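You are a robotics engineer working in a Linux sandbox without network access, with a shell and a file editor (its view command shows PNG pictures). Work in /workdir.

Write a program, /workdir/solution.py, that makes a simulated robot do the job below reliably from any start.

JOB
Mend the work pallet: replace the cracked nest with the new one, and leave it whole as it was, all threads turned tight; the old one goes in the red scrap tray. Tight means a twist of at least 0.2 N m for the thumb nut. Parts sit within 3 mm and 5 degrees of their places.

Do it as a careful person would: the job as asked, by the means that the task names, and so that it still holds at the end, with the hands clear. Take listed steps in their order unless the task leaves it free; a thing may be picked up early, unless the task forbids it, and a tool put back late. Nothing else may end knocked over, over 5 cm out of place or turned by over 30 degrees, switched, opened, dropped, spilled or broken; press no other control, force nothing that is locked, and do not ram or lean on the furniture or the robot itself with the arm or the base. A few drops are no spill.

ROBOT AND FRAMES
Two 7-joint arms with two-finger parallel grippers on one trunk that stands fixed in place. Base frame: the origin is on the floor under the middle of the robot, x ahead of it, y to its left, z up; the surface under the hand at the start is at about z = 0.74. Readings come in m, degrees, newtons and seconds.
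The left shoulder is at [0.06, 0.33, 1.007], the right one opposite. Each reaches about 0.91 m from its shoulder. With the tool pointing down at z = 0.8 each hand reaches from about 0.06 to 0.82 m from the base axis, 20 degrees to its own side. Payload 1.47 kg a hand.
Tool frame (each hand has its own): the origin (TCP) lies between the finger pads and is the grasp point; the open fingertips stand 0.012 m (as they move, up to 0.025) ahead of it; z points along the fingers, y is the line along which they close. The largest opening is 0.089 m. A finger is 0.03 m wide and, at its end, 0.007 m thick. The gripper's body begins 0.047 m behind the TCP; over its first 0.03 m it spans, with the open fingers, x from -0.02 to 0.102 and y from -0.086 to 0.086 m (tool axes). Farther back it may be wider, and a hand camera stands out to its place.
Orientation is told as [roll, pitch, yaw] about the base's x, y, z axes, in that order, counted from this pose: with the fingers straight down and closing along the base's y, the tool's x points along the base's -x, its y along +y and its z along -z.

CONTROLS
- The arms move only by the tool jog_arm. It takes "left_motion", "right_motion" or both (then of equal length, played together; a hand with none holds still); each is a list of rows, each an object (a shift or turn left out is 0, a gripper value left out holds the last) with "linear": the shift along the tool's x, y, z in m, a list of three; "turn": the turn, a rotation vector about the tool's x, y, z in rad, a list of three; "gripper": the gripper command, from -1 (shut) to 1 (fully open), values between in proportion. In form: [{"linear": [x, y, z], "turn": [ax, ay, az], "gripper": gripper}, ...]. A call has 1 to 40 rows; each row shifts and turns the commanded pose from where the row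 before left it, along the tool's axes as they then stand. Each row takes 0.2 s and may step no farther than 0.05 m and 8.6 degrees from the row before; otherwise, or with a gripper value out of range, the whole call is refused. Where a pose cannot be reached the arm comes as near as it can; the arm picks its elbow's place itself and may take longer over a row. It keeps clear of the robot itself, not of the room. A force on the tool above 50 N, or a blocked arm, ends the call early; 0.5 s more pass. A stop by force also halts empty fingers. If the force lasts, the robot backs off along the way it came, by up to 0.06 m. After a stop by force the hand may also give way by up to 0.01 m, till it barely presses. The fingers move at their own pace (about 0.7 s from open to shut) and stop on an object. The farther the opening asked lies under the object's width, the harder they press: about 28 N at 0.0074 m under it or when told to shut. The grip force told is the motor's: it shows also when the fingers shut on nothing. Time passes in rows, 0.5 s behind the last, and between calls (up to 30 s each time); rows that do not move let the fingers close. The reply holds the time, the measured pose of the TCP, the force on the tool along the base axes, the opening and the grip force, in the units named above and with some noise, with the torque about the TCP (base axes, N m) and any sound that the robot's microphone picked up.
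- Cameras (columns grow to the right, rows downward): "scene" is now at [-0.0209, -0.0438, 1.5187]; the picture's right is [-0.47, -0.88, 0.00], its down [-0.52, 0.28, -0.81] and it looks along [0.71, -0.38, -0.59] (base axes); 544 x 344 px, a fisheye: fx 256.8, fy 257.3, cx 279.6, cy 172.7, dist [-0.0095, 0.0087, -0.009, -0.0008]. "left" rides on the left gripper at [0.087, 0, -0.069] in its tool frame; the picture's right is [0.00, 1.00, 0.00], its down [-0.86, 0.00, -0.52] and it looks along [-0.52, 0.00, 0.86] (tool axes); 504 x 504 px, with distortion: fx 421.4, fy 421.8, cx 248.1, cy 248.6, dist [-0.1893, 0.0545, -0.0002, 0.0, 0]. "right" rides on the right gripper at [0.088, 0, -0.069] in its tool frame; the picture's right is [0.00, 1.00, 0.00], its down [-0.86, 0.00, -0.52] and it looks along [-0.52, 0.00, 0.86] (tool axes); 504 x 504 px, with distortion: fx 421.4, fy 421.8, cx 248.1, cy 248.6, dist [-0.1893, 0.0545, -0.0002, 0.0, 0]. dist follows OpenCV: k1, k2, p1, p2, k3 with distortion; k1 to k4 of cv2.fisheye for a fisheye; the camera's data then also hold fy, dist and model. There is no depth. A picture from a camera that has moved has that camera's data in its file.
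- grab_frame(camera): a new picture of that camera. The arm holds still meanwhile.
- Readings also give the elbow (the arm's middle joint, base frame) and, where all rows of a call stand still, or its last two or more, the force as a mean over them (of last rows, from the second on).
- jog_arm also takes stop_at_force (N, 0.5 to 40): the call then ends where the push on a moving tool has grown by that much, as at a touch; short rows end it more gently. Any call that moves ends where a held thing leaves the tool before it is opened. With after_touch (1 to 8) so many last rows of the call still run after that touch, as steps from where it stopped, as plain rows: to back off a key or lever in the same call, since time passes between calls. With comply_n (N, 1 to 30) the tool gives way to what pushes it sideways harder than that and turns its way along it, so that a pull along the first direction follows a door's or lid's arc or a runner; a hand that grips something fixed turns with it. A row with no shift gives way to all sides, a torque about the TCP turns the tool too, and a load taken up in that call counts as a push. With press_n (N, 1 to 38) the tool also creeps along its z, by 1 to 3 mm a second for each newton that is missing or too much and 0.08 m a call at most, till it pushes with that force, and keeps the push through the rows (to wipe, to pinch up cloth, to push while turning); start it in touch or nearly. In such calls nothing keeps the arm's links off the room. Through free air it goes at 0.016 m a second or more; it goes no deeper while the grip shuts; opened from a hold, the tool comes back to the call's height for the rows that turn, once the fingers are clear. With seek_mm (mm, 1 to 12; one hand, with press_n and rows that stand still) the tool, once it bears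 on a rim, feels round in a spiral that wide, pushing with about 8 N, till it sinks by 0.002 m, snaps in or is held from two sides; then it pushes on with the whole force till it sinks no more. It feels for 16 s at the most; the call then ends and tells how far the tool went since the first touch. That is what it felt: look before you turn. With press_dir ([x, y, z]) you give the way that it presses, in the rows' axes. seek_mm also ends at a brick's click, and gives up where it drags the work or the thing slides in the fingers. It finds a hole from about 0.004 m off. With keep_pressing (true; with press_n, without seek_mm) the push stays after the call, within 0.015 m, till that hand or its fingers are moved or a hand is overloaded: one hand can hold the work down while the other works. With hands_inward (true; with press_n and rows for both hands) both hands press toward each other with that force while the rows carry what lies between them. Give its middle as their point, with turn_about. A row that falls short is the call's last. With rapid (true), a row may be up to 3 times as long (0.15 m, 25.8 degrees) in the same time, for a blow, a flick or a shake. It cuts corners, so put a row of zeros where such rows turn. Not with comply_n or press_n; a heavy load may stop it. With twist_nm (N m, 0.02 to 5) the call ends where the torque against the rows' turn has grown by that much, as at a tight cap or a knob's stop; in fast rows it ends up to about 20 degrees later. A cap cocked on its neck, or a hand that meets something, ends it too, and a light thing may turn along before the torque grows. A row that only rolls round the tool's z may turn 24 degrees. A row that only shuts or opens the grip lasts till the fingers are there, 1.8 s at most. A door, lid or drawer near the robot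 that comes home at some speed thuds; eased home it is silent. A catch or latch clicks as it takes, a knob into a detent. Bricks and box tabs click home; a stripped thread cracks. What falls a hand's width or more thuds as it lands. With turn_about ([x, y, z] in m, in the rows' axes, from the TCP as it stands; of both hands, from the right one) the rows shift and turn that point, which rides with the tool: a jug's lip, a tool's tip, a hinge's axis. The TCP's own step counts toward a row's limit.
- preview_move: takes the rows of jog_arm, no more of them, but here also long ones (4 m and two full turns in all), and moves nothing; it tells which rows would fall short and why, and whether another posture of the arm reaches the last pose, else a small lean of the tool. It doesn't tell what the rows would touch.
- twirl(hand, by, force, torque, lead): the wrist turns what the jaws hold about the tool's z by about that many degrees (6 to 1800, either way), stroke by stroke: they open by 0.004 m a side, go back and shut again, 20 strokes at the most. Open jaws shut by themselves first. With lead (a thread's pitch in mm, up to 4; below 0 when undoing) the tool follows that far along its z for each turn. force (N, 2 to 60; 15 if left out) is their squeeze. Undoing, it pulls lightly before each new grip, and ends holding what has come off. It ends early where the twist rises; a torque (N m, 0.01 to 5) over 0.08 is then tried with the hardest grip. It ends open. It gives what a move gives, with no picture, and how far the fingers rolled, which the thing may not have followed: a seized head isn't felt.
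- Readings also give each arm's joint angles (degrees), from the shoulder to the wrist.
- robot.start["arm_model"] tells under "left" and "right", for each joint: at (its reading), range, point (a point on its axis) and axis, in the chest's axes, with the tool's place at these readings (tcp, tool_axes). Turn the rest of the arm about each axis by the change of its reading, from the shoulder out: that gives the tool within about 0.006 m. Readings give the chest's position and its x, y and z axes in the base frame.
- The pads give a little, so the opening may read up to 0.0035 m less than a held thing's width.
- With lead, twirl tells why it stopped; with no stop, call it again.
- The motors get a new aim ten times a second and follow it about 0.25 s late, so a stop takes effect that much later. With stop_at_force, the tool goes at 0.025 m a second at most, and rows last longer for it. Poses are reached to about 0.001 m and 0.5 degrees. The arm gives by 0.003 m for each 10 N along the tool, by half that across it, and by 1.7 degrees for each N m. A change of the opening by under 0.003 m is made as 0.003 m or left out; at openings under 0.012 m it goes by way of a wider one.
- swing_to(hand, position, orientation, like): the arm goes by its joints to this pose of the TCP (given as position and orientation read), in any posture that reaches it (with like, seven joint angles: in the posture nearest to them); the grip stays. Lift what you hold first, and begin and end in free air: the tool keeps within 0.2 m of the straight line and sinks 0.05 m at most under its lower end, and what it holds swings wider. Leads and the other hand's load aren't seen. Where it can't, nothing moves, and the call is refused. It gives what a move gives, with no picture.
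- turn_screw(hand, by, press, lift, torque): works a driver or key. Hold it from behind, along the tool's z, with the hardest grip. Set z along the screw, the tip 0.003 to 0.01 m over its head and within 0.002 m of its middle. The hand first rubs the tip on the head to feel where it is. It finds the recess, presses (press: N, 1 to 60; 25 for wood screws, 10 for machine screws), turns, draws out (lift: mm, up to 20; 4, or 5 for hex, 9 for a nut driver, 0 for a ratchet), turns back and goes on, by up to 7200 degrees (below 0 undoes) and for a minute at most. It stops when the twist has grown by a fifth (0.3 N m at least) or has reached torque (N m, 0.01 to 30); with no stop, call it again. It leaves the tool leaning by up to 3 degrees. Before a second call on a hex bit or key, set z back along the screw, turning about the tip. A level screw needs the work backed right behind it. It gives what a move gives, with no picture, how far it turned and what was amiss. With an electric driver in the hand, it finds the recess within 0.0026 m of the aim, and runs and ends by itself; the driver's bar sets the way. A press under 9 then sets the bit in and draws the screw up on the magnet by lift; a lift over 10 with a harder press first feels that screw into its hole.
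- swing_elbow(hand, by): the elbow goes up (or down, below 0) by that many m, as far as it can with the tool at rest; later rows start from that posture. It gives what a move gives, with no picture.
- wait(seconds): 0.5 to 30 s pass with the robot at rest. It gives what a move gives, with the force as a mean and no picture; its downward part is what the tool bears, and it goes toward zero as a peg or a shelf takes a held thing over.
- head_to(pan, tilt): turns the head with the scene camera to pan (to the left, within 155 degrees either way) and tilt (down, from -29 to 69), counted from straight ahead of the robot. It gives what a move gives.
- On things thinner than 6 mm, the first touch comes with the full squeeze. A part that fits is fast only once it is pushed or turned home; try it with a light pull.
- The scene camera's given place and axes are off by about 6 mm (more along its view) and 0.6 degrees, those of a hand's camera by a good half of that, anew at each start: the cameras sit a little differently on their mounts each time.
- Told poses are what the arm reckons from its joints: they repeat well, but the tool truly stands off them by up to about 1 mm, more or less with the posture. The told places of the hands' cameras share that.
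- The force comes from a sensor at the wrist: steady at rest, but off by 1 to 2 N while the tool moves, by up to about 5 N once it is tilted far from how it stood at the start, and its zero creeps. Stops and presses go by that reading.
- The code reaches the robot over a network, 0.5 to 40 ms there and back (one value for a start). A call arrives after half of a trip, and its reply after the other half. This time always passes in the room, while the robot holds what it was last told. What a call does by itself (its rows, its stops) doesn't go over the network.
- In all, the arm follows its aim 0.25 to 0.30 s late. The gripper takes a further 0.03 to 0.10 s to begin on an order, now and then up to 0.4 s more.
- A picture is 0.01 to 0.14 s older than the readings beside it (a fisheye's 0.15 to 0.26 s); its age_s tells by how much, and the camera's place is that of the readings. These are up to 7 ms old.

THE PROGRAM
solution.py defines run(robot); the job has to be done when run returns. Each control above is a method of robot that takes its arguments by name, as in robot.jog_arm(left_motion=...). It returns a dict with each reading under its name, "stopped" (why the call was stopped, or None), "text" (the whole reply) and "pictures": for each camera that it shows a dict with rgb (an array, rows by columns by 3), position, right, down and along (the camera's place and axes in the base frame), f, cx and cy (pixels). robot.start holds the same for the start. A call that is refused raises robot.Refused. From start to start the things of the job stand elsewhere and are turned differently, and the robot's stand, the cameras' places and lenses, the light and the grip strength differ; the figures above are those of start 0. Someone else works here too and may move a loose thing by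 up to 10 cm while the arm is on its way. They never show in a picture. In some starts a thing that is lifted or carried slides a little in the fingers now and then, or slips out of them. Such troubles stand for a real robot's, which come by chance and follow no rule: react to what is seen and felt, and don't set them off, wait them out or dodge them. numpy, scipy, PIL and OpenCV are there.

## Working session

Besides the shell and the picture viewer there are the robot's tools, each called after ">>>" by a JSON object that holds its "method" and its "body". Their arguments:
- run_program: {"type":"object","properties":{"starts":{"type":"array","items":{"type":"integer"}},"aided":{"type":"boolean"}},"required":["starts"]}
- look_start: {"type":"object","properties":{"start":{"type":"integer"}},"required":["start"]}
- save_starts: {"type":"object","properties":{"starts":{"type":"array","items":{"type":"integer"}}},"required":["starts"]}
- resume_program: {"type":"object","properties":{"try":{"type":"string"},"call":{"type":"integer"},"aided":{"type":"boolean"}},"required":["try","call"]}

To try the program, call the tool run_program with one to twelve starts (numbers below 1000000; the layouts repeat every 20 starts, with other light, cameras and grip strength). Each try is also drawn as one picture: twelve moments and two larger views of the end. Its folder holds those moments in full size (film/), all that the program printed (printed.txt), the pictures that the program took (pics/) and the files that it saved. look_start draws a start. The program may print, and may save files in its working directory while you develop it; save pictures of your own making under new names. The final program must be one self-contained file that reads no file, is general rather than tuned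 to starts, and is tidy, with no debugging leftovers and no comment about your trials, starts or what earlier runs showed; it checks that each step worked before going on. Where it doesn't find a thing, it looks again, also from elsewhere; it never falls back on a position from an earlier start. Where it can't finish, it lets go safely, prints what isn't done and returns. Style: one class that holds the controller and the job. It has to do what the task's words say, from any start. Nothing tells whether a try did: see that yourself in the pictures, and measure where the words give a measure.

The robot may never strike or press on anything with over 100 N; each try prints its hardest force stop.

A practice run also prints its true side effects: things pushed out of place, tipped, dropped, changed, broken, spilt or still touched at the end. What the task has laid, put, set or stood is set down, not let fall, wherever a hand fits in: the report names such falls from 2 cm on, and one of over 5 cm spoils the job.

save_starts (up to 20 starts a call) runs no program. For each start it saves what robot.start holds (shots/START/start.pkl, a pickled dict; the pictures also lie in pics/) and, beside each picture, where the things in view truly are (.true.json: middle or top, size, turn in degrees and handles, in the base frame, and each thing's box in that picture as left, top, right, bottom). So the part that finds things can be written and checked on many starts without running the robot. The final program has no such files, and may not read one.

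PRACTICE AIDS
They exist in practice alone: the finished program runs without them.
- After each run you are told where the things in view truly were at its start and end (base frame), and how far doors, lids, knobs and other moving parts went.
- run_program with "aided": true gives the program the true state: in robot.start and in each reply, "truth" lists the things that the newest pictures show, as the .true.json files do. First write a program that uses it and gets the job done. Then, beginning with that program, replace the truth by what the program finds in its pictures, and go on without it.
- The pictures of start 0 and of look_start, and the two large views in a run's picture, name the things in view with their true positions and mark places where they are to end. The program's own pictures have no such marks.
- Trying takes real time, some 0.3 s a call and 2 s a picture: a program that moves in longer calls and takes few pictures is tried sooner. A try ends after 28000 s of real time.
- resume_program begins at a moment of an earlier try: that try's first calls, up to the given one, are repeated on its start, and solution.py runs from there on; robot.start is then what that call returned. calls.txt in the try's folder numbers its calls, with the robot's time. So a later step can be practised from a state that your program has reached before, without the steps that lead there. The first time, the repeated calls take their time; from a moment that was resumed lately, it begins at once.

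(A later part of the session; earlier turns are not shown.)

```bash
cd /workdir; ls dev; cat dev/build.sh; cat dev/p0_head.py dev/p1_geom.py
```

```text
base.py
build.sh
dbg.py
e1.py
e2.py
e3.py
e4.py
e5.py
e6.py
ed.py
joints.py
meas.py
mont.py
off.py
p0_head.py
p1_geom.py
p2_fit.py
p3_find.py
p4_move.py
p5_job.py
sol.py
summ.py
t1.py
t2.py
t3.py
t4.py
t5.py
t6.py
t7.py
#!/bin/bash
# build.sh [final|debug|resume RUN STEP CALL]
cd /workdir
cat dev/p0_head.py dev/p1_geom.py dev/p2_fit.py dev/p3_find.py dev/p4_move.py dev/p5_job.py > dev/sol.py
cp dev/sol.py solution.py
[ "$1" = final ] || cat dev/dbg.py >> solution.py
if [ "$1" = resume ]; then python3 - >> solution.py <<P
import pickle,re
st=pickle.load(open('runs/$2/step$3.pkl','rb'))
s=pickle.load(open('shots/%d/start.pkl'%(int('$2'.split('start')[1])%20),'rb')); s.pop('pictures'); st['_start']=s
call=re.search(r'#(\d+) t\d+ === STEP $3 ',open('runs/$2/printed.txt').read()).group(1)
print('SKIP=$3; CALL=%s; RESUME=%r'%(call,pickle.dumps(st)))
import sys; print('resume at call',call,file=sys.stderr)
P
fi
python3 -m py_compile solution.py
"""Mend the work pallet: swap the cracked nest for the new one and clamp it down again."""
import cv2
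import numpy as np
from scipy import ndimage
from scipy.spatial.transform import Rotation

MM = 0.001
UP = np.array([0.0, 0.0, 1.0])
FINGERS_DOWN = np.diag([-1.0, 1.0, -1.0])
COMPASS = np.array([[np.cos(angle), np.sin(angle)] for angle in np.arange(24) * np.pi / 12]).T
SIDES = {"left": 1, "right": -1}
TABLE_HEIGHT = 0.74
FULL_OPENING = 0.089
# How far the fingertips stand ahead of the TCP at an opening, both in mm.
TIP_REACH = ([0, 28, 36, 52, 70, 89], [24.1, 25.0, 24.7, 22.6, 18.6, 12.2])

PALLET, FRAME, TRAY = "pallet", "clamp frame", "scrap tray"
OLD_NEST, NEW_NEST = "cracked nest", "new nest"
NUTS = ("first thumb nut", "second thumb nut")

# Drawings of the parts in mm, origin in the middle of the foot, x along the long side.
#   boxes: half length, half width, from z, to z      drums: x, radius, from z, to z
#   rects: half length, half width, z                 rings: x, y, radius, z
NEST_DRAWING = dict(boxes=[(37, 24, 0.5, 5), (28, 16, 5, 30)], rects=[(23.7, 11.6, 31)])
NUT_DRAWING = dict(drums=[(0, 8.1, 0, 12.7), (0, 13.9, 12.7, 23.1), (0, 13.1, 22, 24)],
                   rings=[(0, 0, 3.2, 24)])
DRAWINGS = {
    PALLET: dict(boxes=[(69, 50, 0, 25)], drums=[(-54, 3, 25, 47), (54, 3, 25, 47)],
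                 rings=[(x, y, 3.1, 25.5) for x in (-58, 58) for y in (-40, 40)]),
    FRAME: dict(boxes=[(68, 26, 0, 10)], rects=[(28.8, 16.8, 10)],
                rings=[(-54, 0, 3.9, 10), (54, 0, 3.9, 10)]),
    TRAY: dict(boxes=[(75, 60, 0, 30)]),
    OLD_NEST: NEST_DRAWING, NEW_NEST: NEST_DRAWING, NUTS[0]: NUT_DRAWING, NUTS[1]: NUT_DRAWING,
}
TRAY_FLOOR = 4 * MM
TRAY_WALLS = [(False, np.array(centre) * MM, np.array(half) * MM) for side in (-1, 1)
              for centre, half in (((73 * side, 0, 15), (2, 60, 15)), ((0, 58 * side, 15), (75, 2, 15)))]
# Where each part sits on the pallet (x, z), and the pallet's highest point that it passes, in mm.
SEATS = {OLD_NEST: (0, 20, 25), NEW_NEST: (0, 20, 25), FRAME: (0, 25.4, 51),
         NUTS[0]: (-54, 35.4, 47), NUTS[1]: (54, 35.4, 47)}
# The width at which each part is held, and the fingertips' height over its foot, in mm.
GRIPS = {OLD_NEST: (32, 11), NEW_NEST: (32, 11), FRAME: (52, 1.6),
         NUTS[0]: (28, 12), NUTS[1]: (28, 12)}

PITCH = 1 * MM
THREAD_LENGTH = 6 * MM
TWIST_NEEDED = 0.2
TWIST_AIMED = 0.27
TWIST_LIMIT = 0.31
TRIES = 5


class PalletMender:
    """The controller (geometry, vision, motion) and the job itself."""

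    def __init__(self, robot):
        self.robot = robot
        self.reading = dict(robot.start)
        self.shapes = {name: self.build(**drawing) for name, drawing in DRAWINGS.items()}
        self.hand = "left"
        self.aim = {hand: self.tool(hand) for hand in SIDES}
        self.mount = {hand: np.linalg.inv(self.tool(hand))
                      @ self.told_pose(robot.start["pictures"][hand]) for hand in SIDES}
        self.mount_error = {camera: np.eye(4) for camera in (*SIDES, "scene")}
        self.felt_table = {}        # hand: the table's height as that arm reckons it
        self.resting = set()        # the hands that stand aside
        self.loose = {}             # part: pose in the base frame
        self.mounted = {}           # part: pose on the pallet
        self.held = None
        self.in_hand = None         # the held part's pose in the tool frame
        self.sight_bias = None      # from the held part's fitted pose to its true one
        self.free_grid = self.free_room = None

    # ---------------------------------------------------------------- geometry

    @staticmethod
    def pose(position=(0, 0, 0), rotation=None):
        matrix = np.eye(4)
        matrix[:3, 3] = position
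        if rotation is not None:
            matrix[:3, :3] = rotation
        return matrix

    @staticmethod
    def spin(degrees, axis="z"):
        return Rotation.from_euler(axis, degrees, degrees=True).as_matrix()

    @staticmethod
    def apply(pose, points):
        return np.asarray(points) @ pose[:3, :3].T + pose[:3, 3]

    @staticmethod
    def local(pose, points):
        return (np.asarray(points) - pose[:3, 3]) @ pose[:3, :3]

    @staticmethod
    def heading(vector):
        return float(np.degrees(np.arctan2(vector[1], vector[0])))

    @staticmethod
    def wrap(angle, about=0.0, period=180.0):
        return (angle - about + period / 2) % period - period / 2 + about

    @staticmethod
    def lean(pose):
        return float(np.degrees(np.arccos(np.clip(pose[2, 2], -1, 1))))

    @staticmethod
    def difference(first, second):
        """The shift and the turn from one pose to another, in the first one's axes."""
        change = np.linalg.inv(first) @ second
        return np.r_[change[:3, 3], Rotation.from_matrix(change[:3, :3]).as_rotvec()]

    def close(self, first, second, distance, degrees):
        change = self.difference(first, second)
        return np.linalg.norm(change[:3]) < distance and np.linalg.norm(change[3:]) < np.radians(degrees)

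    def nudged(self, pose, step, axes):
        """The pose shifted by step[:3] and turned by step[3:] about the frame `axes`."""
        change = self.pose(step[:3], Rotation.from_rotvec(step[3:]).as_matrix())
        return axes @ change @ np.linalg.inv(axes) @ pose

    @staticmethod
    def build(boxes=(), drums=(), rects=(), rings=()):
        """Turn a drawing into solids and into points with tangents along its edges."""
        solids = [(False, (0, 0, (lo + hi) / 2), (x, y, (hi - lo) / 2)) for x, y, lo, hi in boxes]
        solids += [(True, (x, 0, (lo + hi) / 2), (r, r, (hi - lo) / 2)) for x, r, lo, hi in drums]
        signs = [(1, 1), (-1, 1), (-1, -1), (1, -1)]
        samples = []

        def line(a, b, drawn):
            a, b = np.array(a, float), np.array(b, float)
            length = np.linalg.norm(b - a)
            for part in np.linspace(1.5, length - 1.5, int(length // 2)) if length > 4 else ():
                samples.append([*(a + (b - a) * part / length), *((b - a) / length), drawn])

        def rect(x, y, z, drawn):
            for (a, b), (c, d) in zip(signs, signs[1:] + signs[:1]):
                line((a * x, b * y, z), (c * x, d * y, z), drawn)

        def ring(x, y, radius, z, drawn):
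            for angle in np.linspace(0, 2 * np.pi, 4 * max(4, int(radius)), endpoint=False):
                c, s = np.cos(angle), np.sin(angle)
                samples.append([x + radius * c, y + radius * s, z, -s, c, 0, drawn])

        for x, y, lo, hi in boxes:
            rect(x, y, lo, False)
            rect(x, y, hi, False)
            for a, b in signs:
                line((a * x, b * y, lo), (a * x, b * y, hi), False)
        for x, radius, lo, hi in drums:
            ring(x, 0, radius, lo, False)
            ring(x, 0, radius, hi, False)
        for item in rects:
            rect(*item, True)
        for item in rings:
            ring(*item, True)
        samples = np.array(samples)
        return dict(solids=[(drum, np.array(c) * MM, np.array(h) * MM) for drum, c, h in solids],
                    points=samples[:, :3] * MM, tangents=samples[:, 3:6], drawn=samples[:, 6] > 0,
                    height=samples[:, 2].max() * MM)

    @staticmethod
    def corners(solid):
        drum, centre, half = solid
        angles = np.radians(np.arange(0, 360, 10) if drum else np.arange(45, 360, 90))
        rim = np.stack([np.cos(angles), np.sin(angles)], 1) * (1 if drum else np.sqrt(2))
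        return centre + half * np.vstack([np.c_[rim, np.full(len(rim), z)] for z in (-1, 1)])

    def hidden(self, eye, points, bodies):
        """Which points lie behind or in one of the bodies (solids, pose), seen from the eye."""
        result = np.zeros(len(points), bool)
        for solids, pose in bodies:
            origin = self.local(pose, eye)
            rays = self.local(pose, points) - origin + 1e-12
            for drum, centre, half in solids:
                start, inner = origin - centre, half - 0.25 * MM
                a, b = (-inner - start) / rays, (inner - start) / rays
                enter, leave = np.minimum(a, b).max(1), np.maximum(a, b).min(1)
                if drum:
                    square = (rays[:, :2] ** 2).sum(1)
                    middle = -(rays[:, :2] @ start[:2]) / square
                    root = middle ** 2 - (start[:2] @ start[:2] - inner[0] ** 2) / square
                    root = np.sqrt(np.maximum(root, 0))
                    enter, leave = np.maximum(enter, middle - root), np.minimum(leave, middle + root)
                result |= (enter < leave) & (enter < 1) & (leave > 0)
        return result

    @staticmethod
    def tip(width):
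        return float(np.interp(width / MM, *TIP_REACH)) * MM

    def finger_solids(self, width):
        """Boxes in the tool frame that cover the two fingers."""
        solids = []
        for wide, inner, outer, front, back in ((16, -0.7, 8.5, -1, 60), (16, 5, 17, 17, 60),
                                                (20, 2, 45, 36, 70)):
            for side in (-1, 1):
                centre = (0, side * (width / MM + inner + outer) / 2,
                          self.tip(width) / MM - (front + back) / 2)
                half = (wide, (outer - inner) / 2, (back - front) / 2)
                solids.append((False, np.array(centre) * MM, np.array(half) * MM))
        return solids
```

```bash
cd /workdir; cat dev/p2_fit.py dev/p3_find.py
```

```text
    # ------------------------------------------------- cameras and model fitting

    def told_pose(self, picture):
        axes = np.array([picture["right"], picture["down"], picture["along"]], float).T
        return self.pose(picture["position"], Rotation.from_matrix(axes).as_matrix())

    def snap(self, camera=None):
        """A new picture with its camera's data, its colour masks and the fingers in it."""
        camera = camera or self.hand
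        picture = self.robot.grab_frame(camera=camera)["pictures"][camera]
        view = dict(picture, camera=camera, told=self.told_pose(picture), fingers=[])
        view["tool"] = self.tool()
        if camera in SIDES:
            view["tool"] = view["told"] @ np.linalg.inv(self.mount[camera])
            view["fingers"] = [(self.finger_solids(self.width), view["tool"])]
        smooth = cv2.GaussianBlur(np.asarray(picture["rgb"], np.float32), (0, 0), 0.6)
        view["smooth"] = smooth
        view["grain"] = 0.5 + 2 * float(np.median(np.abs(np.diff(smooth, axis=1))))
        rgb = cv2.GaussianBlur(smooth, (0, 0), 0.6) + 4
        light = rgb.mean(2)
        plain = (light >= np.median(light)) & (np.ptp(rgb, axis=2) < 0.3 * rgb.max(2))
        white = np.median(rgb[plain], 0) if plain.any() else np.full(3, light.max())
        red, green, blue = np.moveaxis(np.log(rgb / white), 2, 0)
        warm, yellow = red - green, green - blue
        view["light"] = light / white.mean()
        lit = view["light"] > 0.12
        brass = lit & (yellow > 0.45) & (warm < 0.6)
        view["colour"] = {
            NEW_NEST: lit & (warm + yellow < -0.35) & (yellow < -0.12),
            OLD_NEST: lit & (np.abs(yellow - 0.28) < 0.16) & (np.abs(warm - 0.2) < 0.17),
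            TRAY: lit & (warm > 0.38) & (yellow < 0.2),
            PALLET: view["light"] < 0.6, NUTS[0]: brass, NUTS[1]: brass}
        return view

    def eye(self, view):
        return view["told"] @ self.mount_error[view["camera"]]

    def project(self, view, points, eye=None):
        seen = self.local(self.eye(view) if eye is None else eye, points)
        depth = np.maximum(seen[..., 2], 1e-4)
        x, y, k = seen[..., 0] / depth, seen[..., 1] / depth, view["dist"]
        r2 = x * x + y * y
        if view["model"] == "fisheye":
            angle = np.arctan(np.sqrt(r2))
            gain = angle * np.polyval([*k[::-1], 1], angle ** 2) / np.sqrt(r2 + 1e-12)
            u, v = x * gain, y * gain
        else:
            r2 = np.minimum(r2, 1.5)
            gain = np.polyval([k[4], k[1], k[0], 1], r2)
            u = x * gain + 2 * k[2] * x * y + k[3] * (r2 + 2 * x * x)
            v = y * gain + 2 * k[3] * x * y + k[2] * (r2 + 2 * y * y)
        return np.stack([u * view["f"] + view["cx"], v * view["fy"] + view["cy"]], -1)

    def on_plane(self, view, pixels, height):
        """Where the rays through the pixels meet a level plane."""
        matrix = np.array([[view["f"], 0, view["cx"]], [0, view["fy"], view["cy"]], [0, 0, 1]])
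        lens = cv2.fisheye if view["model"] == "fisheye" else cv2
        flat = lens.undistortPoints(np.array(pixels, float).reshape(-1, 1, 2), matrix,
                                    np.array(view["dist"], float)).reshape(-1, 2)
        eye = self.eye(view)
        rays = np.c_[flat, np.ones(len(flat))] @ eye[:3, :3].T
        return eye[:3, 3] + rays * (height - eye[2, 3]) / np.minimum(rays[:, 2:], -1e-3)

    def silhouette(self, view, bodies):
        mask = np.zeros(view["rgb"].shape[:2], np.uint8)
        for solids, pose in bodies:
            for solid in solids:
                pixels = self.project(view, self.apply(pose, self.corners(solid)))
                hull = cv2.convexHull(np.round(np.clip(pixels, -3e3, 3e3) * 8).astype(np.int32))
                cv2.fillConvexPoly(mask, hull, 1, shift=3)
        return mask > 0

    @staticmethod
    def sample(image, pixels):
        grid = np.ascontiguousarray(pixels, np.float32)
        flat = grid.ndim == 2
        values = cv2.remap(np.asarray(image, np.float32), grid[None] if flat else grid, None,
                           cv2.INTER_LINEAR, borderMode=cv2.BORDER_REPLICATE)
        return values[0] if flat else values

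    @staticmethod
    def inside(view, pixels, margin=3):
        size = np.array(view["rgb"].shape[1::-1])
        return ((pixels > margin) & (pixels < size - 1 - margin)).all(-1)

    def visible_edges(self, view, name, pose, blockers):
        """A part's edge points that the view shows: local points, pixels, normals, outline flags."""
        shape, eye = self.shapes[name], self.eye(view)[:3, 3]
        points, tangents, drawn = shape["points"], shape["tangents"], shape["drawn"]
        for drum, centre, half in shape["solids"]:
            if drum:
                toward = self.local(pose, eye) - centre
                spread = np.arccos(min(1.0, half[0] / (np.hypot(*toward[:2]) + 1e-9)))
                limb = [centre + half * (np.cos(angle), np.sin(angle), z)
                        for angle in np.arctan2(toward[1], toward[0]) + np.array([spread, -spread])
                        for z in np.linspace(-0.8, 0.8, 5)]
                points = np.vstack([points, limb])
                tangents = np.vstack([tangents, [UP] * len(limb)])
                drawn = np.r_[drawn, np.zeros(len(limb), bool)]
        world = self.apply(pose, points)
        pixels = self.project(view, world)
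        along = self.project(view, self.apply(pose, points + tangents * 1e-4)) - pixels
        normals = along[:, ::-1] * (1, -1) / (np.linalg.norm(along, axis=1, keepdims=True) + 1e-12)
        body = (shape["solids"], pose)
        keep = self.inside(view, pixels) & ~self.hidden(eye, world, [body, *blockers, *view["fingers"]])
        mask = self.silhouette(view, [body])
        ahead, behind = (self.sample(mask, pixels + side * normals) > 0.5 for side in (1.8, -1.8))
        normals[ahead & ~behind] *= -1
        outline = ahead != behind
        deep = self.sample(cv2.erode(mask.astype(np.uint8), np.ones((7, 7))), pixels) > 0.5
        keep &= outline | (deep & (drawn | (name != PALLET)))
        return points[keep], pixels[keep], normals[keep], outline[keep]

    def match_edges(self, view, name, pose, blockers, reach):
        """For each visible edge point the nearest strong picture edge within reach pixels."""
        points, pixels, normals, outline = self.visible_edges(view, name, pose, blockers)
        if not len(points):
            return points, pixels, normals, np.zeros(0)
        offsets = np.arange(-reach - 1.5, reach + 1.6, 0.5)
        lines = pixels[:, None] + offsets[None, :, None] * normals[:, None]
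        sideways = (normals[:, ::-1] * (1, -1))[:, None]
        profile = np.mean([self.sample(view["smooth"], lines + side * sideways)
                           for side in (-1.5, 0, 1.5)], 0)
        change = profile[:, 2:] - profile[:, :-2]
        slope = np.sqrt((change ** 2).mean(2))
        if name == PALLET:
            slope[outline[:, None] & (change.sum(2) < 0)] = 0
        left, middle, right = slope[:, :-2], slope[:, 1:-1], slope[:, 2:]
        offsets = offsets[2:-2]
        merit = middle * (middle >= left) * (middle > right) * np.exp(-(offsets / reach) ** 2)
        rows, best = np.arange(len(points)), merit.argmax(1)
        a, b, c = left[rows, best], middle[rows, best], right[rows, best]
        shift = offsets[best] + 0.25 * np.clip((a - c) / np.minimum(a - 2 * b + c, -1e-6), -1, 1)
        weights = np.clip((b - view["grain"]) / 5, 0, 1) * (merit[rows, best] > 0)
        weights[points[:, 2] < MM] *= 0.3       # contact shadows blur the foot
        return points, pixels + shift[:, None] * normals, normals, weights

    def fit(self, views, name, pose, freedom, blockers=(), axes=None, reaches=(10, 6, 3, 2),
            calibrate=False):
        """Lay a part's drawing on the edges in the views; gives its pose and the share that match.

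        freedom is the expected spread of the pose (three m, three rad) about the frame `axes`.
        With calibrate, the error of the camera's mount is solved for as well.
        """
        axes = self.pose(pose[:3, 3]) if axes is None else axes
        camera = views[0]["camera"]
        mount = self.mount_error[camera]
        spread = np.r_[freedom, np.array([5 * MM] * 3 + [0.008] * 3) * calibrate]
        free = np.flatnonzero(spread)
        values = np.zeros(len(free))

        def unpack(scaled):
            step = np.zeros(12)
            step[free] = scaled * spread[free]
            return self.nudged(pose, step[:6], axes), self.nudged(mount, step[6:], mount)

        def misses(scaled, matches):
            body, error = unpack(scaled)
            return np.concatenate([
                ((self.project(view, self.apply(body, points), view["told"] @ error) - found)
                 * normals).sum(1) for view, (points, found, normals, _) in zip(views, matches)])

        for reach in reaches:
            matches = [self.match_edges(view, name, unpack(values)[0], blockers, reach)
                       for view in views]
            trust = np.concatenate([match[3] for match in matches])
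            if len(trust) < 20:
                return pose, 0.0
            base = misses(values, matches)
            jacobian = np.stack([(misses(values + 1e-3 * unit, matches) - base) / 1e-3
                                 for unit in np.eye(len(free))], 1)
            step, miss = np.zeros(len(free)), base
            for scale in np.geomspace(reach, reach / 5, 8):
                weighted = jacobian.T * trust / (1 + (miss / scale) ** 2)
                step = -np.linalg.solve(weighted @ jacobian + np.eye(len(free)),
                                        weighted @ base + values)
                miss = base + jacobian @ step
            values = values + step
            self.mount_error[camera] = unpack(values)[1]
        normals = np.vstack([match[2] for match in matches])
        return unpack(values)[0], self.support((np.abs(miss) < 1.3) & (trust > 0), normals)

    @staticmethod
    def support(matched, normals):
        """The share of matched edge points, marked down where one direction has few of them."""
        angles = np.arctan2(normals[:, 1], normals[:, 0])
        main = np.angle(np.exp(2j * angles[matched]).sum()) / 2
        across = np.abs(np.sin(angles - main)) > 0.7
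        return float(np.sqrt(matched.mean() * matched[across].sum() / max(across.sum(), 10)))

    # ----------------------------------------------------------- finding things

    def seat(self, name, lift=0.0):
        return self.pose((SEATS[name][0] * MM, 0, SEATS[name][1] * MM + lift))

    def place(self, name):
        if name == self.held:
            return self.tool() @ self.in_hand
        if name in self.mounted:
            return self.loose[PALLET] @ self.mounted[name]
        return self.loose[name]

    def middle(self, name, pose=None):
        pose = self.place(name) if pose is None else pose
        return self.apply(pose, UP * self.shapes[name]["height"] / 2)

    def others(self, name, pose=None):
        """All other parts as bodies; with a pose for the pallet, its parts ride along."""
        pallet = pose if name == PALLET and pose is not None else self.loose.get(PALLET)
        return [(TRAY_WALLS if other == TRAY else self.shapes[other]["solids"],
                 pallet @ self.mounted[other] if other in self.mounted else self.place(other))
                for other in (*self.loose, *self.mounted, self.held) if other not in (name, None)]

    def top_view(self, view, image, centre, half, step):
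        """The image laid on the level plane through centre: cell places, values, visibility."""
        ticks = np.arange(-half, half + step / 2, step)
        x, y = np.meshgrid(ticks, ticks)
        grid = np.stack([x, y, 0 * x], -1) + centre
        pixels = self.project(view, grid)
        covered = self.sample(self.silhouette(view, view["fingers"]), pixels) > 0
        return grid, self.sample(image, pixels), self.inside(view, pixels) & ~covered

    def pattern_guesses(self, view, name, foot):
        """Likely poses of the pallet (dark strips, light round them) or of the frame (edges)."""
        overview = view["camera"] == "scene"
        step, half = (4 * MM, 0.6) if overview else (2 * MM, 0.3)
        top = foot + DRAWINGS[name]["boxes"][0][3] * MM
        centre = self.on_plane(view, (view["cx"], view["cy"]), top)[0]
        blurred = cv2.GaussianBlur(view["light"], (0, 0), 0.3 if overview else 1.0)
        grid, light, seen = self.top_view(view, blurred, centre, half, step)
        if name == PALLET:
            layers = [np.clip((0.55 - light) * 6, -1, 1) * seen]
        else:
            slope = np.gradient(np.log(light + 0.05), axis=1) \
                + 1j * np.gradient(np.log(light + 0.05), axis=0)
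            grain = slope ** 2 / (np.abs(slope) ** 2 + 0.025 ** 2) * seen
            layers = [grain.real, grain.imag]
        ticks = np.arange(-round(0.1 / step), round(0.1 / step) + 1) * step / MM
        x, y = np.meshgrid(ticks, ticks)
        turns, scores = np.arange(0, 180, 4), []
        for turn in np.radians(turns):
            u = np.abs(x * np.cos(turn) + y * np.sin(turn))
            v = np.abs(y * np.cos(turn) - x * np.sin(turn))
            scores.append(sum(cv2.filter2D(np.float32(layer), -1, np.float32(kernel),
                                           borderType=cv2.BORDER_CONSTANT)
                              for layer, kernel in zip(layers, self.pattern(name, u, v, turn))))
        best, which = np.max(scores, 0), np.argmax(scores, 0)
        peaks = np.argwhere((best == ndimage.maximum_filter(best, 9)) & (best > 0.2))
        peaks = sorted(map(tuple, peaks), key=lambda cell: -best[cell])[:4]
        return [self.pose((*grid[cell][:2], foot), self.spin(turns[which[cell]])) for cell in peaks]

    @staticmethod
    def pattern(name, u, v, turn):
        """The kernels for pattern_guesses; u and v are mm from the part's middle."""
        length, width = DRAWINGS[name]["boxes"][0][:2]
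        if name == PALLET:
            beyond = np.maximum(u - length, v - width)
            strips, rim = (beyond < 0) & (v > width - 20), (beyond > 2) & (beyond < 16)
            return [strips / strips.sum() / 2 - rim / rim.sum() / 2]
        lines = 0
        for a, b in ((length, width), DRAWINGS[name]["rects"][0][:2]):
            lines = lines + np.exp(-((u - a) / 2) ** 2) * (v < b) \
                - np.exp(-((v - b) / 2) ** 2) * (u < a) * b / a
        lines = lines / np.abs(lines).sum()
        return [lines * np.cos(2 * turn), lines * np.sin(2 * turn)]

    def blob_guesses(self, view, name, foot):
        """Likely poses of a coloured part: those whose outline covers a patch of its colour."""
        shape = self.shapes[name]
        covered = self.silhouette(view, view["fingers"])
        mask = ndimage.binary_closing(view["colour"][name] & ~covered)
        labels, _ = ndimage.label(ndimage.binary_opening(ndimage.binary_fill_holes(mask)))
        rated = []
        for label in 1 + np.argsort(-np.bincount(labels.ravel())[1:])[:12]:
            blob = labels == label
            level = foot + shape["height"] / 2
            centre = self.on_plane(view, np.argwhere(blob).mean(0)[::-1], level)[0]
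            for turn in [0] if name in NUTS else range(0, 180, 10):
                pose = self.pose((*centre[:2], foot), self.spin(turn))
                drawn = self.silhouette(view, [(shape["solids"], pose)]) & ~covered
                if not 0.25 * drawn.sum() < blob.sum() < 2.5 * drawn.sum():
                    break
                pose[:3, 3] += centre - self.on_plane(view, np.argwhere(drawn).mean(0)[::-1], level)[0]
                drawn = self.silhouette(view, [(shape["solids"], pose)]) & ~covered
                rated.append(((drawn & blob).sum() / (drawn | blob).sum(), pose))
        return [pose for overlap, pose in sorted(rated, key=lambda pair: -pair[0])[:4]
                if overlap > 0.3]

    def guesses(self, view, name):
        finder = self.pattern_guesses if name in (PALLET, FRAME) else self.blob_guesses
        return finder(view, name, self.table)

    def rate(self, view, name, guess, freedom=None, **options):
        """Fit a part near a guess; gives the pose and a rating from its edges and its colour."""
        if freedom is None:
            freedom = (0.01, 0.01, 0 if self.hand in self.felt_table else 0.005,
                       0, 0, 0 if name in NUTS else 0.2)
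        options.setdefault("reaches", (18, 10, 6, 3, 2))
        pose, rating = self.fit([view], name, guess, freedom, self.others(name, guess), **options)
        if name in view["colour"]:
            rows, columns = np.nonzero(self.silhouette(view, [(self.shapes[name]["solids"], pose)]))
            if len(rows) < 50:
                return pose, 0.0
            level = pose[2, 3] + self.shapes[name]["solids"][0][2][2] * 2 if name == PALLET \
                else self.middle(name, pose)[2] + 0.3 * self.shapes[name]["height"]
            rows, columns = rows[::7], columns[::7]
            points = self.on_plane(view, np.c_[columns, rows], level)
            bare = ~self.hidden(self.eye(view)[:3, 3], points,
                                self.others(name, pose) + view["fingers"])
            share = view["colour"][name][rows, columns][bare].sum() / max(bare.sum(), 1)
            rating = share if name == TRAY else rating * min(1.0, share / 0.6)
        return pose, rating

    def spot(self, view, name):
        """Find a part in a view, where it was or elsewhere, and note its place."""
        if name in self.mounted:
            if not self.spot(view, PALLET):
                return False
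            freedom = (0.3 * MM, 0.3 * MM, 5 * MM, 0, 0, 0) if name in NUTS else None
            pose, rating = self.rate(view, name, self.place(name), freedom, reaches=(8, 5, 3, 2))
            if rating > 0.45:
                self.mounted[name] = np.linalg.inv(self.loose[PALLET]) @ pose
            return rating > 0.45
        rated = [self.rate(view, name, self.loose[name])]
        if rated[0][1] < 0.75 or name == TRAY:
            rated += [self.rate(view, name, guess) for guess in self.guesses(view, name)]
        for pose, rating in sorted(rated, key=lambda pair: -pair[1]):
            if rating > 0.55 and not self.is_twin(name, pose):
                self.loose[name] = pose
                return True
        return False

    def is_twin(self, name, pose):
        return name in NUTS and any(
            np.linalg.norm((self.middle(other) - self.middle(name, pose))[:2])
            < (0.05 if other in self.mounted else 0.02) for other in NUTS if other != name)

    def look(self, target, distance, yaw=None):
        """A picture of the target from that far, with the fingers pointing down."""
        yaw = self.wrist_yaw(target, 35) if yaw is None else yaw
        tool = self.pose(rotation=self.spin(yaw) @ FINGERS_DOWN)
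        tool[:3, 3] = target - self.apply(tool @ self.mount[self.hand], UP * distance)
        self.travel(tool)
        return self.snap()

    def places_to_look(self, name):
        """Targets and distances: the last known place, round it, then what the head camera shows."""
        last = np.r_[self.middle(name)[:2], self.table + 0.02]
        yield last, 0.24
        yield last, 0.38
        self.rest()
        for guess in self.guesses(self.snap("scene"), name):
            yield guess[:3, 3] + 0.02 * UP, 0.38
        for shift in ((-0.12, 0), (0, 0.18), (0, -0.18), (-0.12, 0.2), (-0.12, -0.2)):
            yield last + (*shift, 0), 0.38

    def locate(self, name):
        """Search for a part with the empty hand's camera till it is seen from close by."""
        for target, distance in self.places_to_look(name):
            if not 0.2 < self.stretch(self.hand, target) < 0.72:
                continue
            if self.spot(self.look(target, distance), name):
                if distance < 0.3 and np.linalg.norm((self.middle(name) - target)[:2]) < 0.03:
                    return
                if self.spot(self.look(self.middle(name), 0.24), name):
                    return
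        raise RuntimeError(f"the {name} was not found")

    def clearance(self, view, centre, half):
        """For cells of the table round centre, the distance to anything that isn't bare table."""
        step = 4 * MM
        blurred = cv2.GaussianBlur(view["light"], (0, 0), 0.5 if view["camera"] == "scene" else 2)
        grid, light, seen = self.top_view(view, blurred, np.r_[centre[:2], self.table], half, step)
        level = np.log(light + 0.05)
        detail = np.abs(ndimage.gaussian_filter(level, 0.7) - ndimage.gaussian_filter(level, 1.8))
        busy, _ = ndimage.label((detail > 0.025) | (light < 0.35) | ~seen, np.ones((3, 3)))
        busy = (busy > 0) & (np.bincount(busy.ravel())[busy] > 8)
        return grid, ndimage.distance_transform_edt(np.pad(~busy, 1))[1:-1, 1:-1] * step

    def map_table(self, view):
        """Note the bare stretch of table that the pallet stands on."""
        centre = self.middle(PALLET)
        grid, room = self.clearance(view, centre, 0.44)
        areas, _ = ndimage.label(room > 0.014)
        near = areas[(np.linalg.norm((grid - centre)[..., :2], axis=-1) < 0.12) & (areas > 0)]
        if not len(near):
            raise RuntimeError("no bare table is seen round the pallet")
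        self.free_grid = grid
        self.free_room = room * (areas == np.bincount(near).argmax())

    def gap_to(self, bodies, points):
        """The distance from each point to the nearest of the bodies."""
        return np.min([np.linalg.norm(np.maximum(np.abs(self.local(pose, points) - centre) - half, 0),
                                      axis=-1) for solids, pose in bodies for _, centre, half in solids], 0)

    def free_spot(self, name):
        """The handiest place on the bare table with room for the part and the fingers."""
        grid = self.free_grid
        room = np.minimum(self.free_room, self.gap_to(self.others(name), grid)) - 0.04
        if name == FRAME:
            end = self.loose[PALLET][1::-1, 0] * 0.042 / (grid[0, 1, 0] - grid[0, 0, 0])
            room = np.min([ndimage.shift(room, side * end, order=0, cval=-1) for side in (-1, 0, 1)], 0)
        stretch = self.stretch(self.hand, grid)
        offset = grid - self.middle(PALLET)
        cost = np.linalg.norm(offset, axis=-1) + np.maximum(offset[..., 0], 0) + 0.2 * stretch \
            + 6 * np.maximum(0.025 - room, 0)
        cost[(room < 0) | (stretch < 0.28) | (stretch > 0.62)] = np.inf
        if not np.isfinite(cost).any():
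            raise RuntimeError(f"there is no room on the table for the {name}")
        return np.r_[grid.reshape(-1, 3)[cost.argmin(), :2], self.table]

    def rule_out(self, spot):
        distance = np.linalg.norm((self.free_grid - spot)[..., :2], axis=-1)
        self.free_room = np.minimum(self.free_room, distance)
```

```bash
cd /workdir; cat dev/p4_move.py
```

```text
    # ------------------------------------------------------------------- motion

    @property
    def width(self):
        return self.reading[f"{self.hand}_gripper_width"]

    @property
    def table(self):
        return self.felt_table.get(self.hand, TABLE_HEIGHT)

    def tool(self, hand=None):
        hand = hand or self.hand
        turn = Rotation.from_euler("xyz", self.reading[f"{hand}_orientation"], degrees=True)
        return self.pose(self.reading[f"{hand}_position"], turn.as_matrix() @ FINGERS_DOWN)

    def shoulder(self, hand):
        return np.array(self.robot.start["arm_model"][hand]["point"][0]) \
            @ np.array(self.reading["chest axes"]) + self.reading["chest position"]

    def stretch(self, hand, points):
        """The level distance from a shoulder."""
        return np.linalg.norm((points - self.shoulder(hand))[..., :2], axis=-1)

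    def wrist_yaw(self, point, slack):
        """The yaw at a point that leaves the wrist so many degrees from the end of its range."""
        return self.heading(point - self.shoulder(self.hand)) + slack * SIDES[self.hand]

    def handy(self, yaw, point=None):
        """The yaw or its opposite, whichever suits the wrist and keeps the camera on the near side."""
        side = SIDES[self.hand]
        return self.wrap(yaw, side * (45 if point is None else max(0, side * self.wrist_yaw(point, 80))))

    def work_yaw(self):
        """The yaw at which the fingers close across the pallet."""
        return self.handy(self.heading(self.loose[PALLET][:, 0]))

    def raised(self, pose, by):
        return self.pose(UP * by) @ pose

    @staticmethod
    def opening(width):
        return {"gripper": float(np.clip(2 * width / FULL_OPENING - 1, -1, 1))}

    @staticmethod
    def roll(degrees, pace=23.0):
        """Rows that turn the tool about its own axis, anticlockwise as seen from above."""
        count = int(np.ceil(abs(degrees) / pace))
        return [{"turn": [0.0, 0.0, float(-np.radians(degrees) / count)]} for _ in range(count)]

    def poses_between(self, start, end, step):
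        shift = end[:3, 3] - start[:3, 3]
        turn = Rotation.from_matrix(start[:3, :3].T @ end[:3, :3]).as_rotvec()
        count = int(np.ceil(max(1, np.linalg.norm(shift) / step, np.linalg.norm(turn) / 0.145)))
        return [self.pose(start[:3, 3] + part * shift,
                          start[:3, :3] @ Rotation.from_rotvec(part * turn).as_matrix())
                for part in np.linspace(0, 1, count + 1)]

    def rows_between(self, start, end, step):
        poses = self.poses_between(start, end, step)
        changes = [self.difference(before, after) for before, after in zip(poses, poses[1:])]
        return [{"linear": change[:3].tolist(), "turn": change[3:].tolist()} for change in changes]

    def jog(self, rows, **options):
        """Play rows with the working hand; tells whether they were stopped early."""
        stopped = None
        for first in range(0, len(rows), 40):
            reply = self.robot.jog_arm(**{f"{self.hand}_motion": rows[first:first + 40]}, **options)
            self.reading.update(reply)
            stopped = reply["stopped"]
            if stopped:
                break
        aim, tool = self.aim[self.hand], self.tool()
        for row in rows:
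            aim = self.nudged(aim, np.r_[row.get("linear", [0] * 3), row.get("turn", [0] * 3)], aim)
        if stopped or "press_n" in options or not self.close(aim, tool, 4 * MM, 2.3):
            aim = tool
        elif rows[-1] == {} and np.linalg.norm(self.reading[f"{self.hand}_contact_force"]) < 3:
            aim = self.nudged(aim, 0.4 * self.difference(aim, tool), aim)
        self.aim[self.hand] = aim
        if self.held and (self.width < 0.008 or "left the tool" in (stopped or "")):
            self.lose_held()
        return bool(stopped)

    def lose_held(self):
        name, pose = self.held, self.place(self.held)
        self.held, self.loose[name] = None, self.raised(pose, self.table - pose[2, 3])
        self.grip((GRIPS[name][0] + 11) * MM)
        raise RuntimeError(f"the {name} slipped out of the fingers")

    def move(self, *path, step=0.04):
        """Go through free air along straight lines and come to rest."""
        rows = []
        for start, end in zip((self.aim[self.hand], *path), path):
            rows += self.rows_between(start, end, min(step, 0.016) if self.held else step)
        if self.jog(rows + [{}]) or not self.close(path[-1], self.tool(), 6 * MM, 3.5):
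            raise RuntimeError(f"the {self.hand} hand did not get to {path[-1][:3, 3].round(3)}")

    def feel(self, target, force, step=0.003):
        """Go slowly toward a pose; tells whether something was touched."""
        return self.jog(self.rows_between(self.aim[self.hand], target, step), stop_at_force=force)

    def grip(self, width):
        self.jog([self.opening(width)])

    def wrench(self):
        """The upward force and the twist about the vertical on the resting tool."""
        self.jog([{}, {"linear": [0.0, 0.0, 0.0]}])
        force = self.reading.get(f"{self.hand}_mean force", self.reading[f"{self.hand}_contact_force"])
        return force[2], self.reading[f"{self.hand}_moment"][2]

    def load_corners(self):
        """The corners of the fingertips and of what they hold, in the tool frame."""
        points = [self.corners(solid) for solid in self.finger_solids(self.width)[:2]]
        if self.held:
            points += [self.apply(self.in_hand, self.corners(solid))
                       for solid in self.shapes[self.held]["solids"]]
        return np.vstack(points)

    def clear_of_parts(self, tool, within=1.0):
        """The tool's pose, raised till the fingers and their load are above all parts that near."""
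        load = self.apply(tool, self.load_corners())
        top = self.table + 0.004
        for solids, pose in self.others(self.held):
            for solid in solids:
                points = self.apply(pose, self.corners(solid))
                if ((points[:, :2] @ COMPASS).min(0) - (load[:, :2] @ COMPASS).max(0)).max() < within:
                    top = max(top, points[:, 2].max())
        return self.raised(tool, max(0.0, top + 0.008 - load[:, 2].min()))

    def travel(self, target):
        """Go up, over the parts and down; a load is kept as low as its way allows."""
        front = self.loose[PALLET][0, 3]
        if self.hand in self.resting:
            self.resting.remove(self.hand)
            self.swing(self.hand, np.array([front - 0.03, np.clip(target[1, 3], -0.3, 0.3), self.table + 0.2]))
        start = self.aim[self.hand]
        if np.linalg.norm((target - start)[:2, 3]) < 0.01 and np.allclose(
                target[:3, :3], start[:3, :3], atol=0.15):
            return self.move(target)
        if self.held:
            ends = [self.raised(pose, self.table - pose[2, 3]) for pose in (start, target)]
            way = [self.clear_of_parts(pose, 0.025) for pose in self.poses_between(*ends, 0.015)]
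            way = [self.raised(way[0], max(0.0, start[2, 3] - way[0][2, 3])), *way[1:]]
        else:
            way = [self.clear_of_parts(start), self.clear_of_parts(target)]
            near, far = sorted(way, key=lambda pose: pose[0, 3])
            if far[0, 3] > max(near[0, 3], front) + 0.12:       # enter the far side from the front
                way.insert(1, self.pose((near[0, 3] + 0.06, *far[1:3, 3]), near[:3, :3]))
        path = [start, *way, target]
        self.move(*[pose for before, pose in zip(path, path[1:]) if not np.allclose(before, pose)])

    def swing(self, hand, position):
        """Go there by the joints, into the posture with the elbow upright."""
        side, heading = SIDES[hand], self.heading(position - self.shoulder(hand))
        self.reading.update(self.robot.swing_to(
            hand=hand, position=position.tolist(), orientation=[0, 0, heading + 35 * side],
            like=[-side * heading, 0, 0, 120, 0, 60, -145]))
        self.aim[hand] = self.tool(hand)

    def rest(self):
        """Take both hands up and out to their own sides, clear of the head camera's view."""
        for hand in sorted(set(SIDES) - self.resting):
            start = self.aim[hand]
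            up = self.raised(start, max(0.0, self.table + 0.16 - start[2, 3]))
            out = self.pose((0.34, 0.42 * SIDES[hand], 1.05), self.spin(30 * SIDES[hand]) @ FINGERS_DOWN)
            self.robot.jog_arm(**{f"{hand}_motion": self.rows_between(start, up, 0.04)
                                  + self.rows_between(up, out, 0.04)})
            self.swing(hand, out[:3, 3])
            self.resting.add(hand)

    def use_hand_for(self, *names):
        """Work on with a hand that reaches all these parts."""
        points = np.array([self.middle(name) for name in names])
        need = {hand: self.stretch(hand, points).max() for hand in SIDES}
        if need[self.hand] > 0.66 and need[self.hand] > min(need.values()):
            self.rest()
            self.hand = min(need, key=need.get)
        for name in (PALLET, TRAY):
            self.loose[name][2, 3] = self.table
        if self.hand not in self.felt_table:
            self.calibrate()

    def calibrate(self):
        """Learn how the hand's camera sits, from views round the pallet and a touch of its top."""
        self.mount_error[self.hand] = np.eye(4)
        self.grip(0.07)
        self.locate(PALLET)
        pose, views, rating = self.loose[PALLET], [], 0.0
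        pose[2, 3] = self.table
        flat = (0.01, 0.01, 0, 0, 0, 0.1)
        for slack, distance in ((15, 0.2), (65, 0.26), (115, 0.18), (165, 0.2)):
            target = self.middle(PALLET)
            views.append(self.look(target, distance, self.wrist_yaw(target, slack)))
            pose, rating = self.fit(views, PALLET, pose, flat, self.others(PALLET, pose),
                                    reaches=(24, 14, 8, 4, 2), calibrate=True)
        self.loose[PALLET] = pose
        if rating < 0.6 or self.rate(views[-1], PALLET, pose, reaches=(2,))[1] < 0.5:
            raise RuntimeError("the views of the pallet do not agree")
        touch = self.pose(self.apply(pose, UP * (25 * MM + self.tip(self.width))),
                          self.spin(self.work_yaw()) @ FINGERS_DOWN)
        self.travel(self.raised(touch, 0.04))
        if self.feel(self.raised(touch, 0.005), 5, 0.005) \
                or not self.feel(self.raised(touch, -0.008), 3, MM):
            raise RuntimeError("the pallet's top is not where it was seen")
        pose = self.raised(pose, self.tool()[2, 3] - touch[2, 3])
        self.felt_table[self.hand] = pose[2, 3]
        self.loose[PALLET] = self.fit(views, PALLET, pose, flat, self.others(PALLET, pose),
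                                      reaches=(8, 4, 2, 2), calibrate=True)[0]
        self.move(self.raised(touch, 0.045))
```

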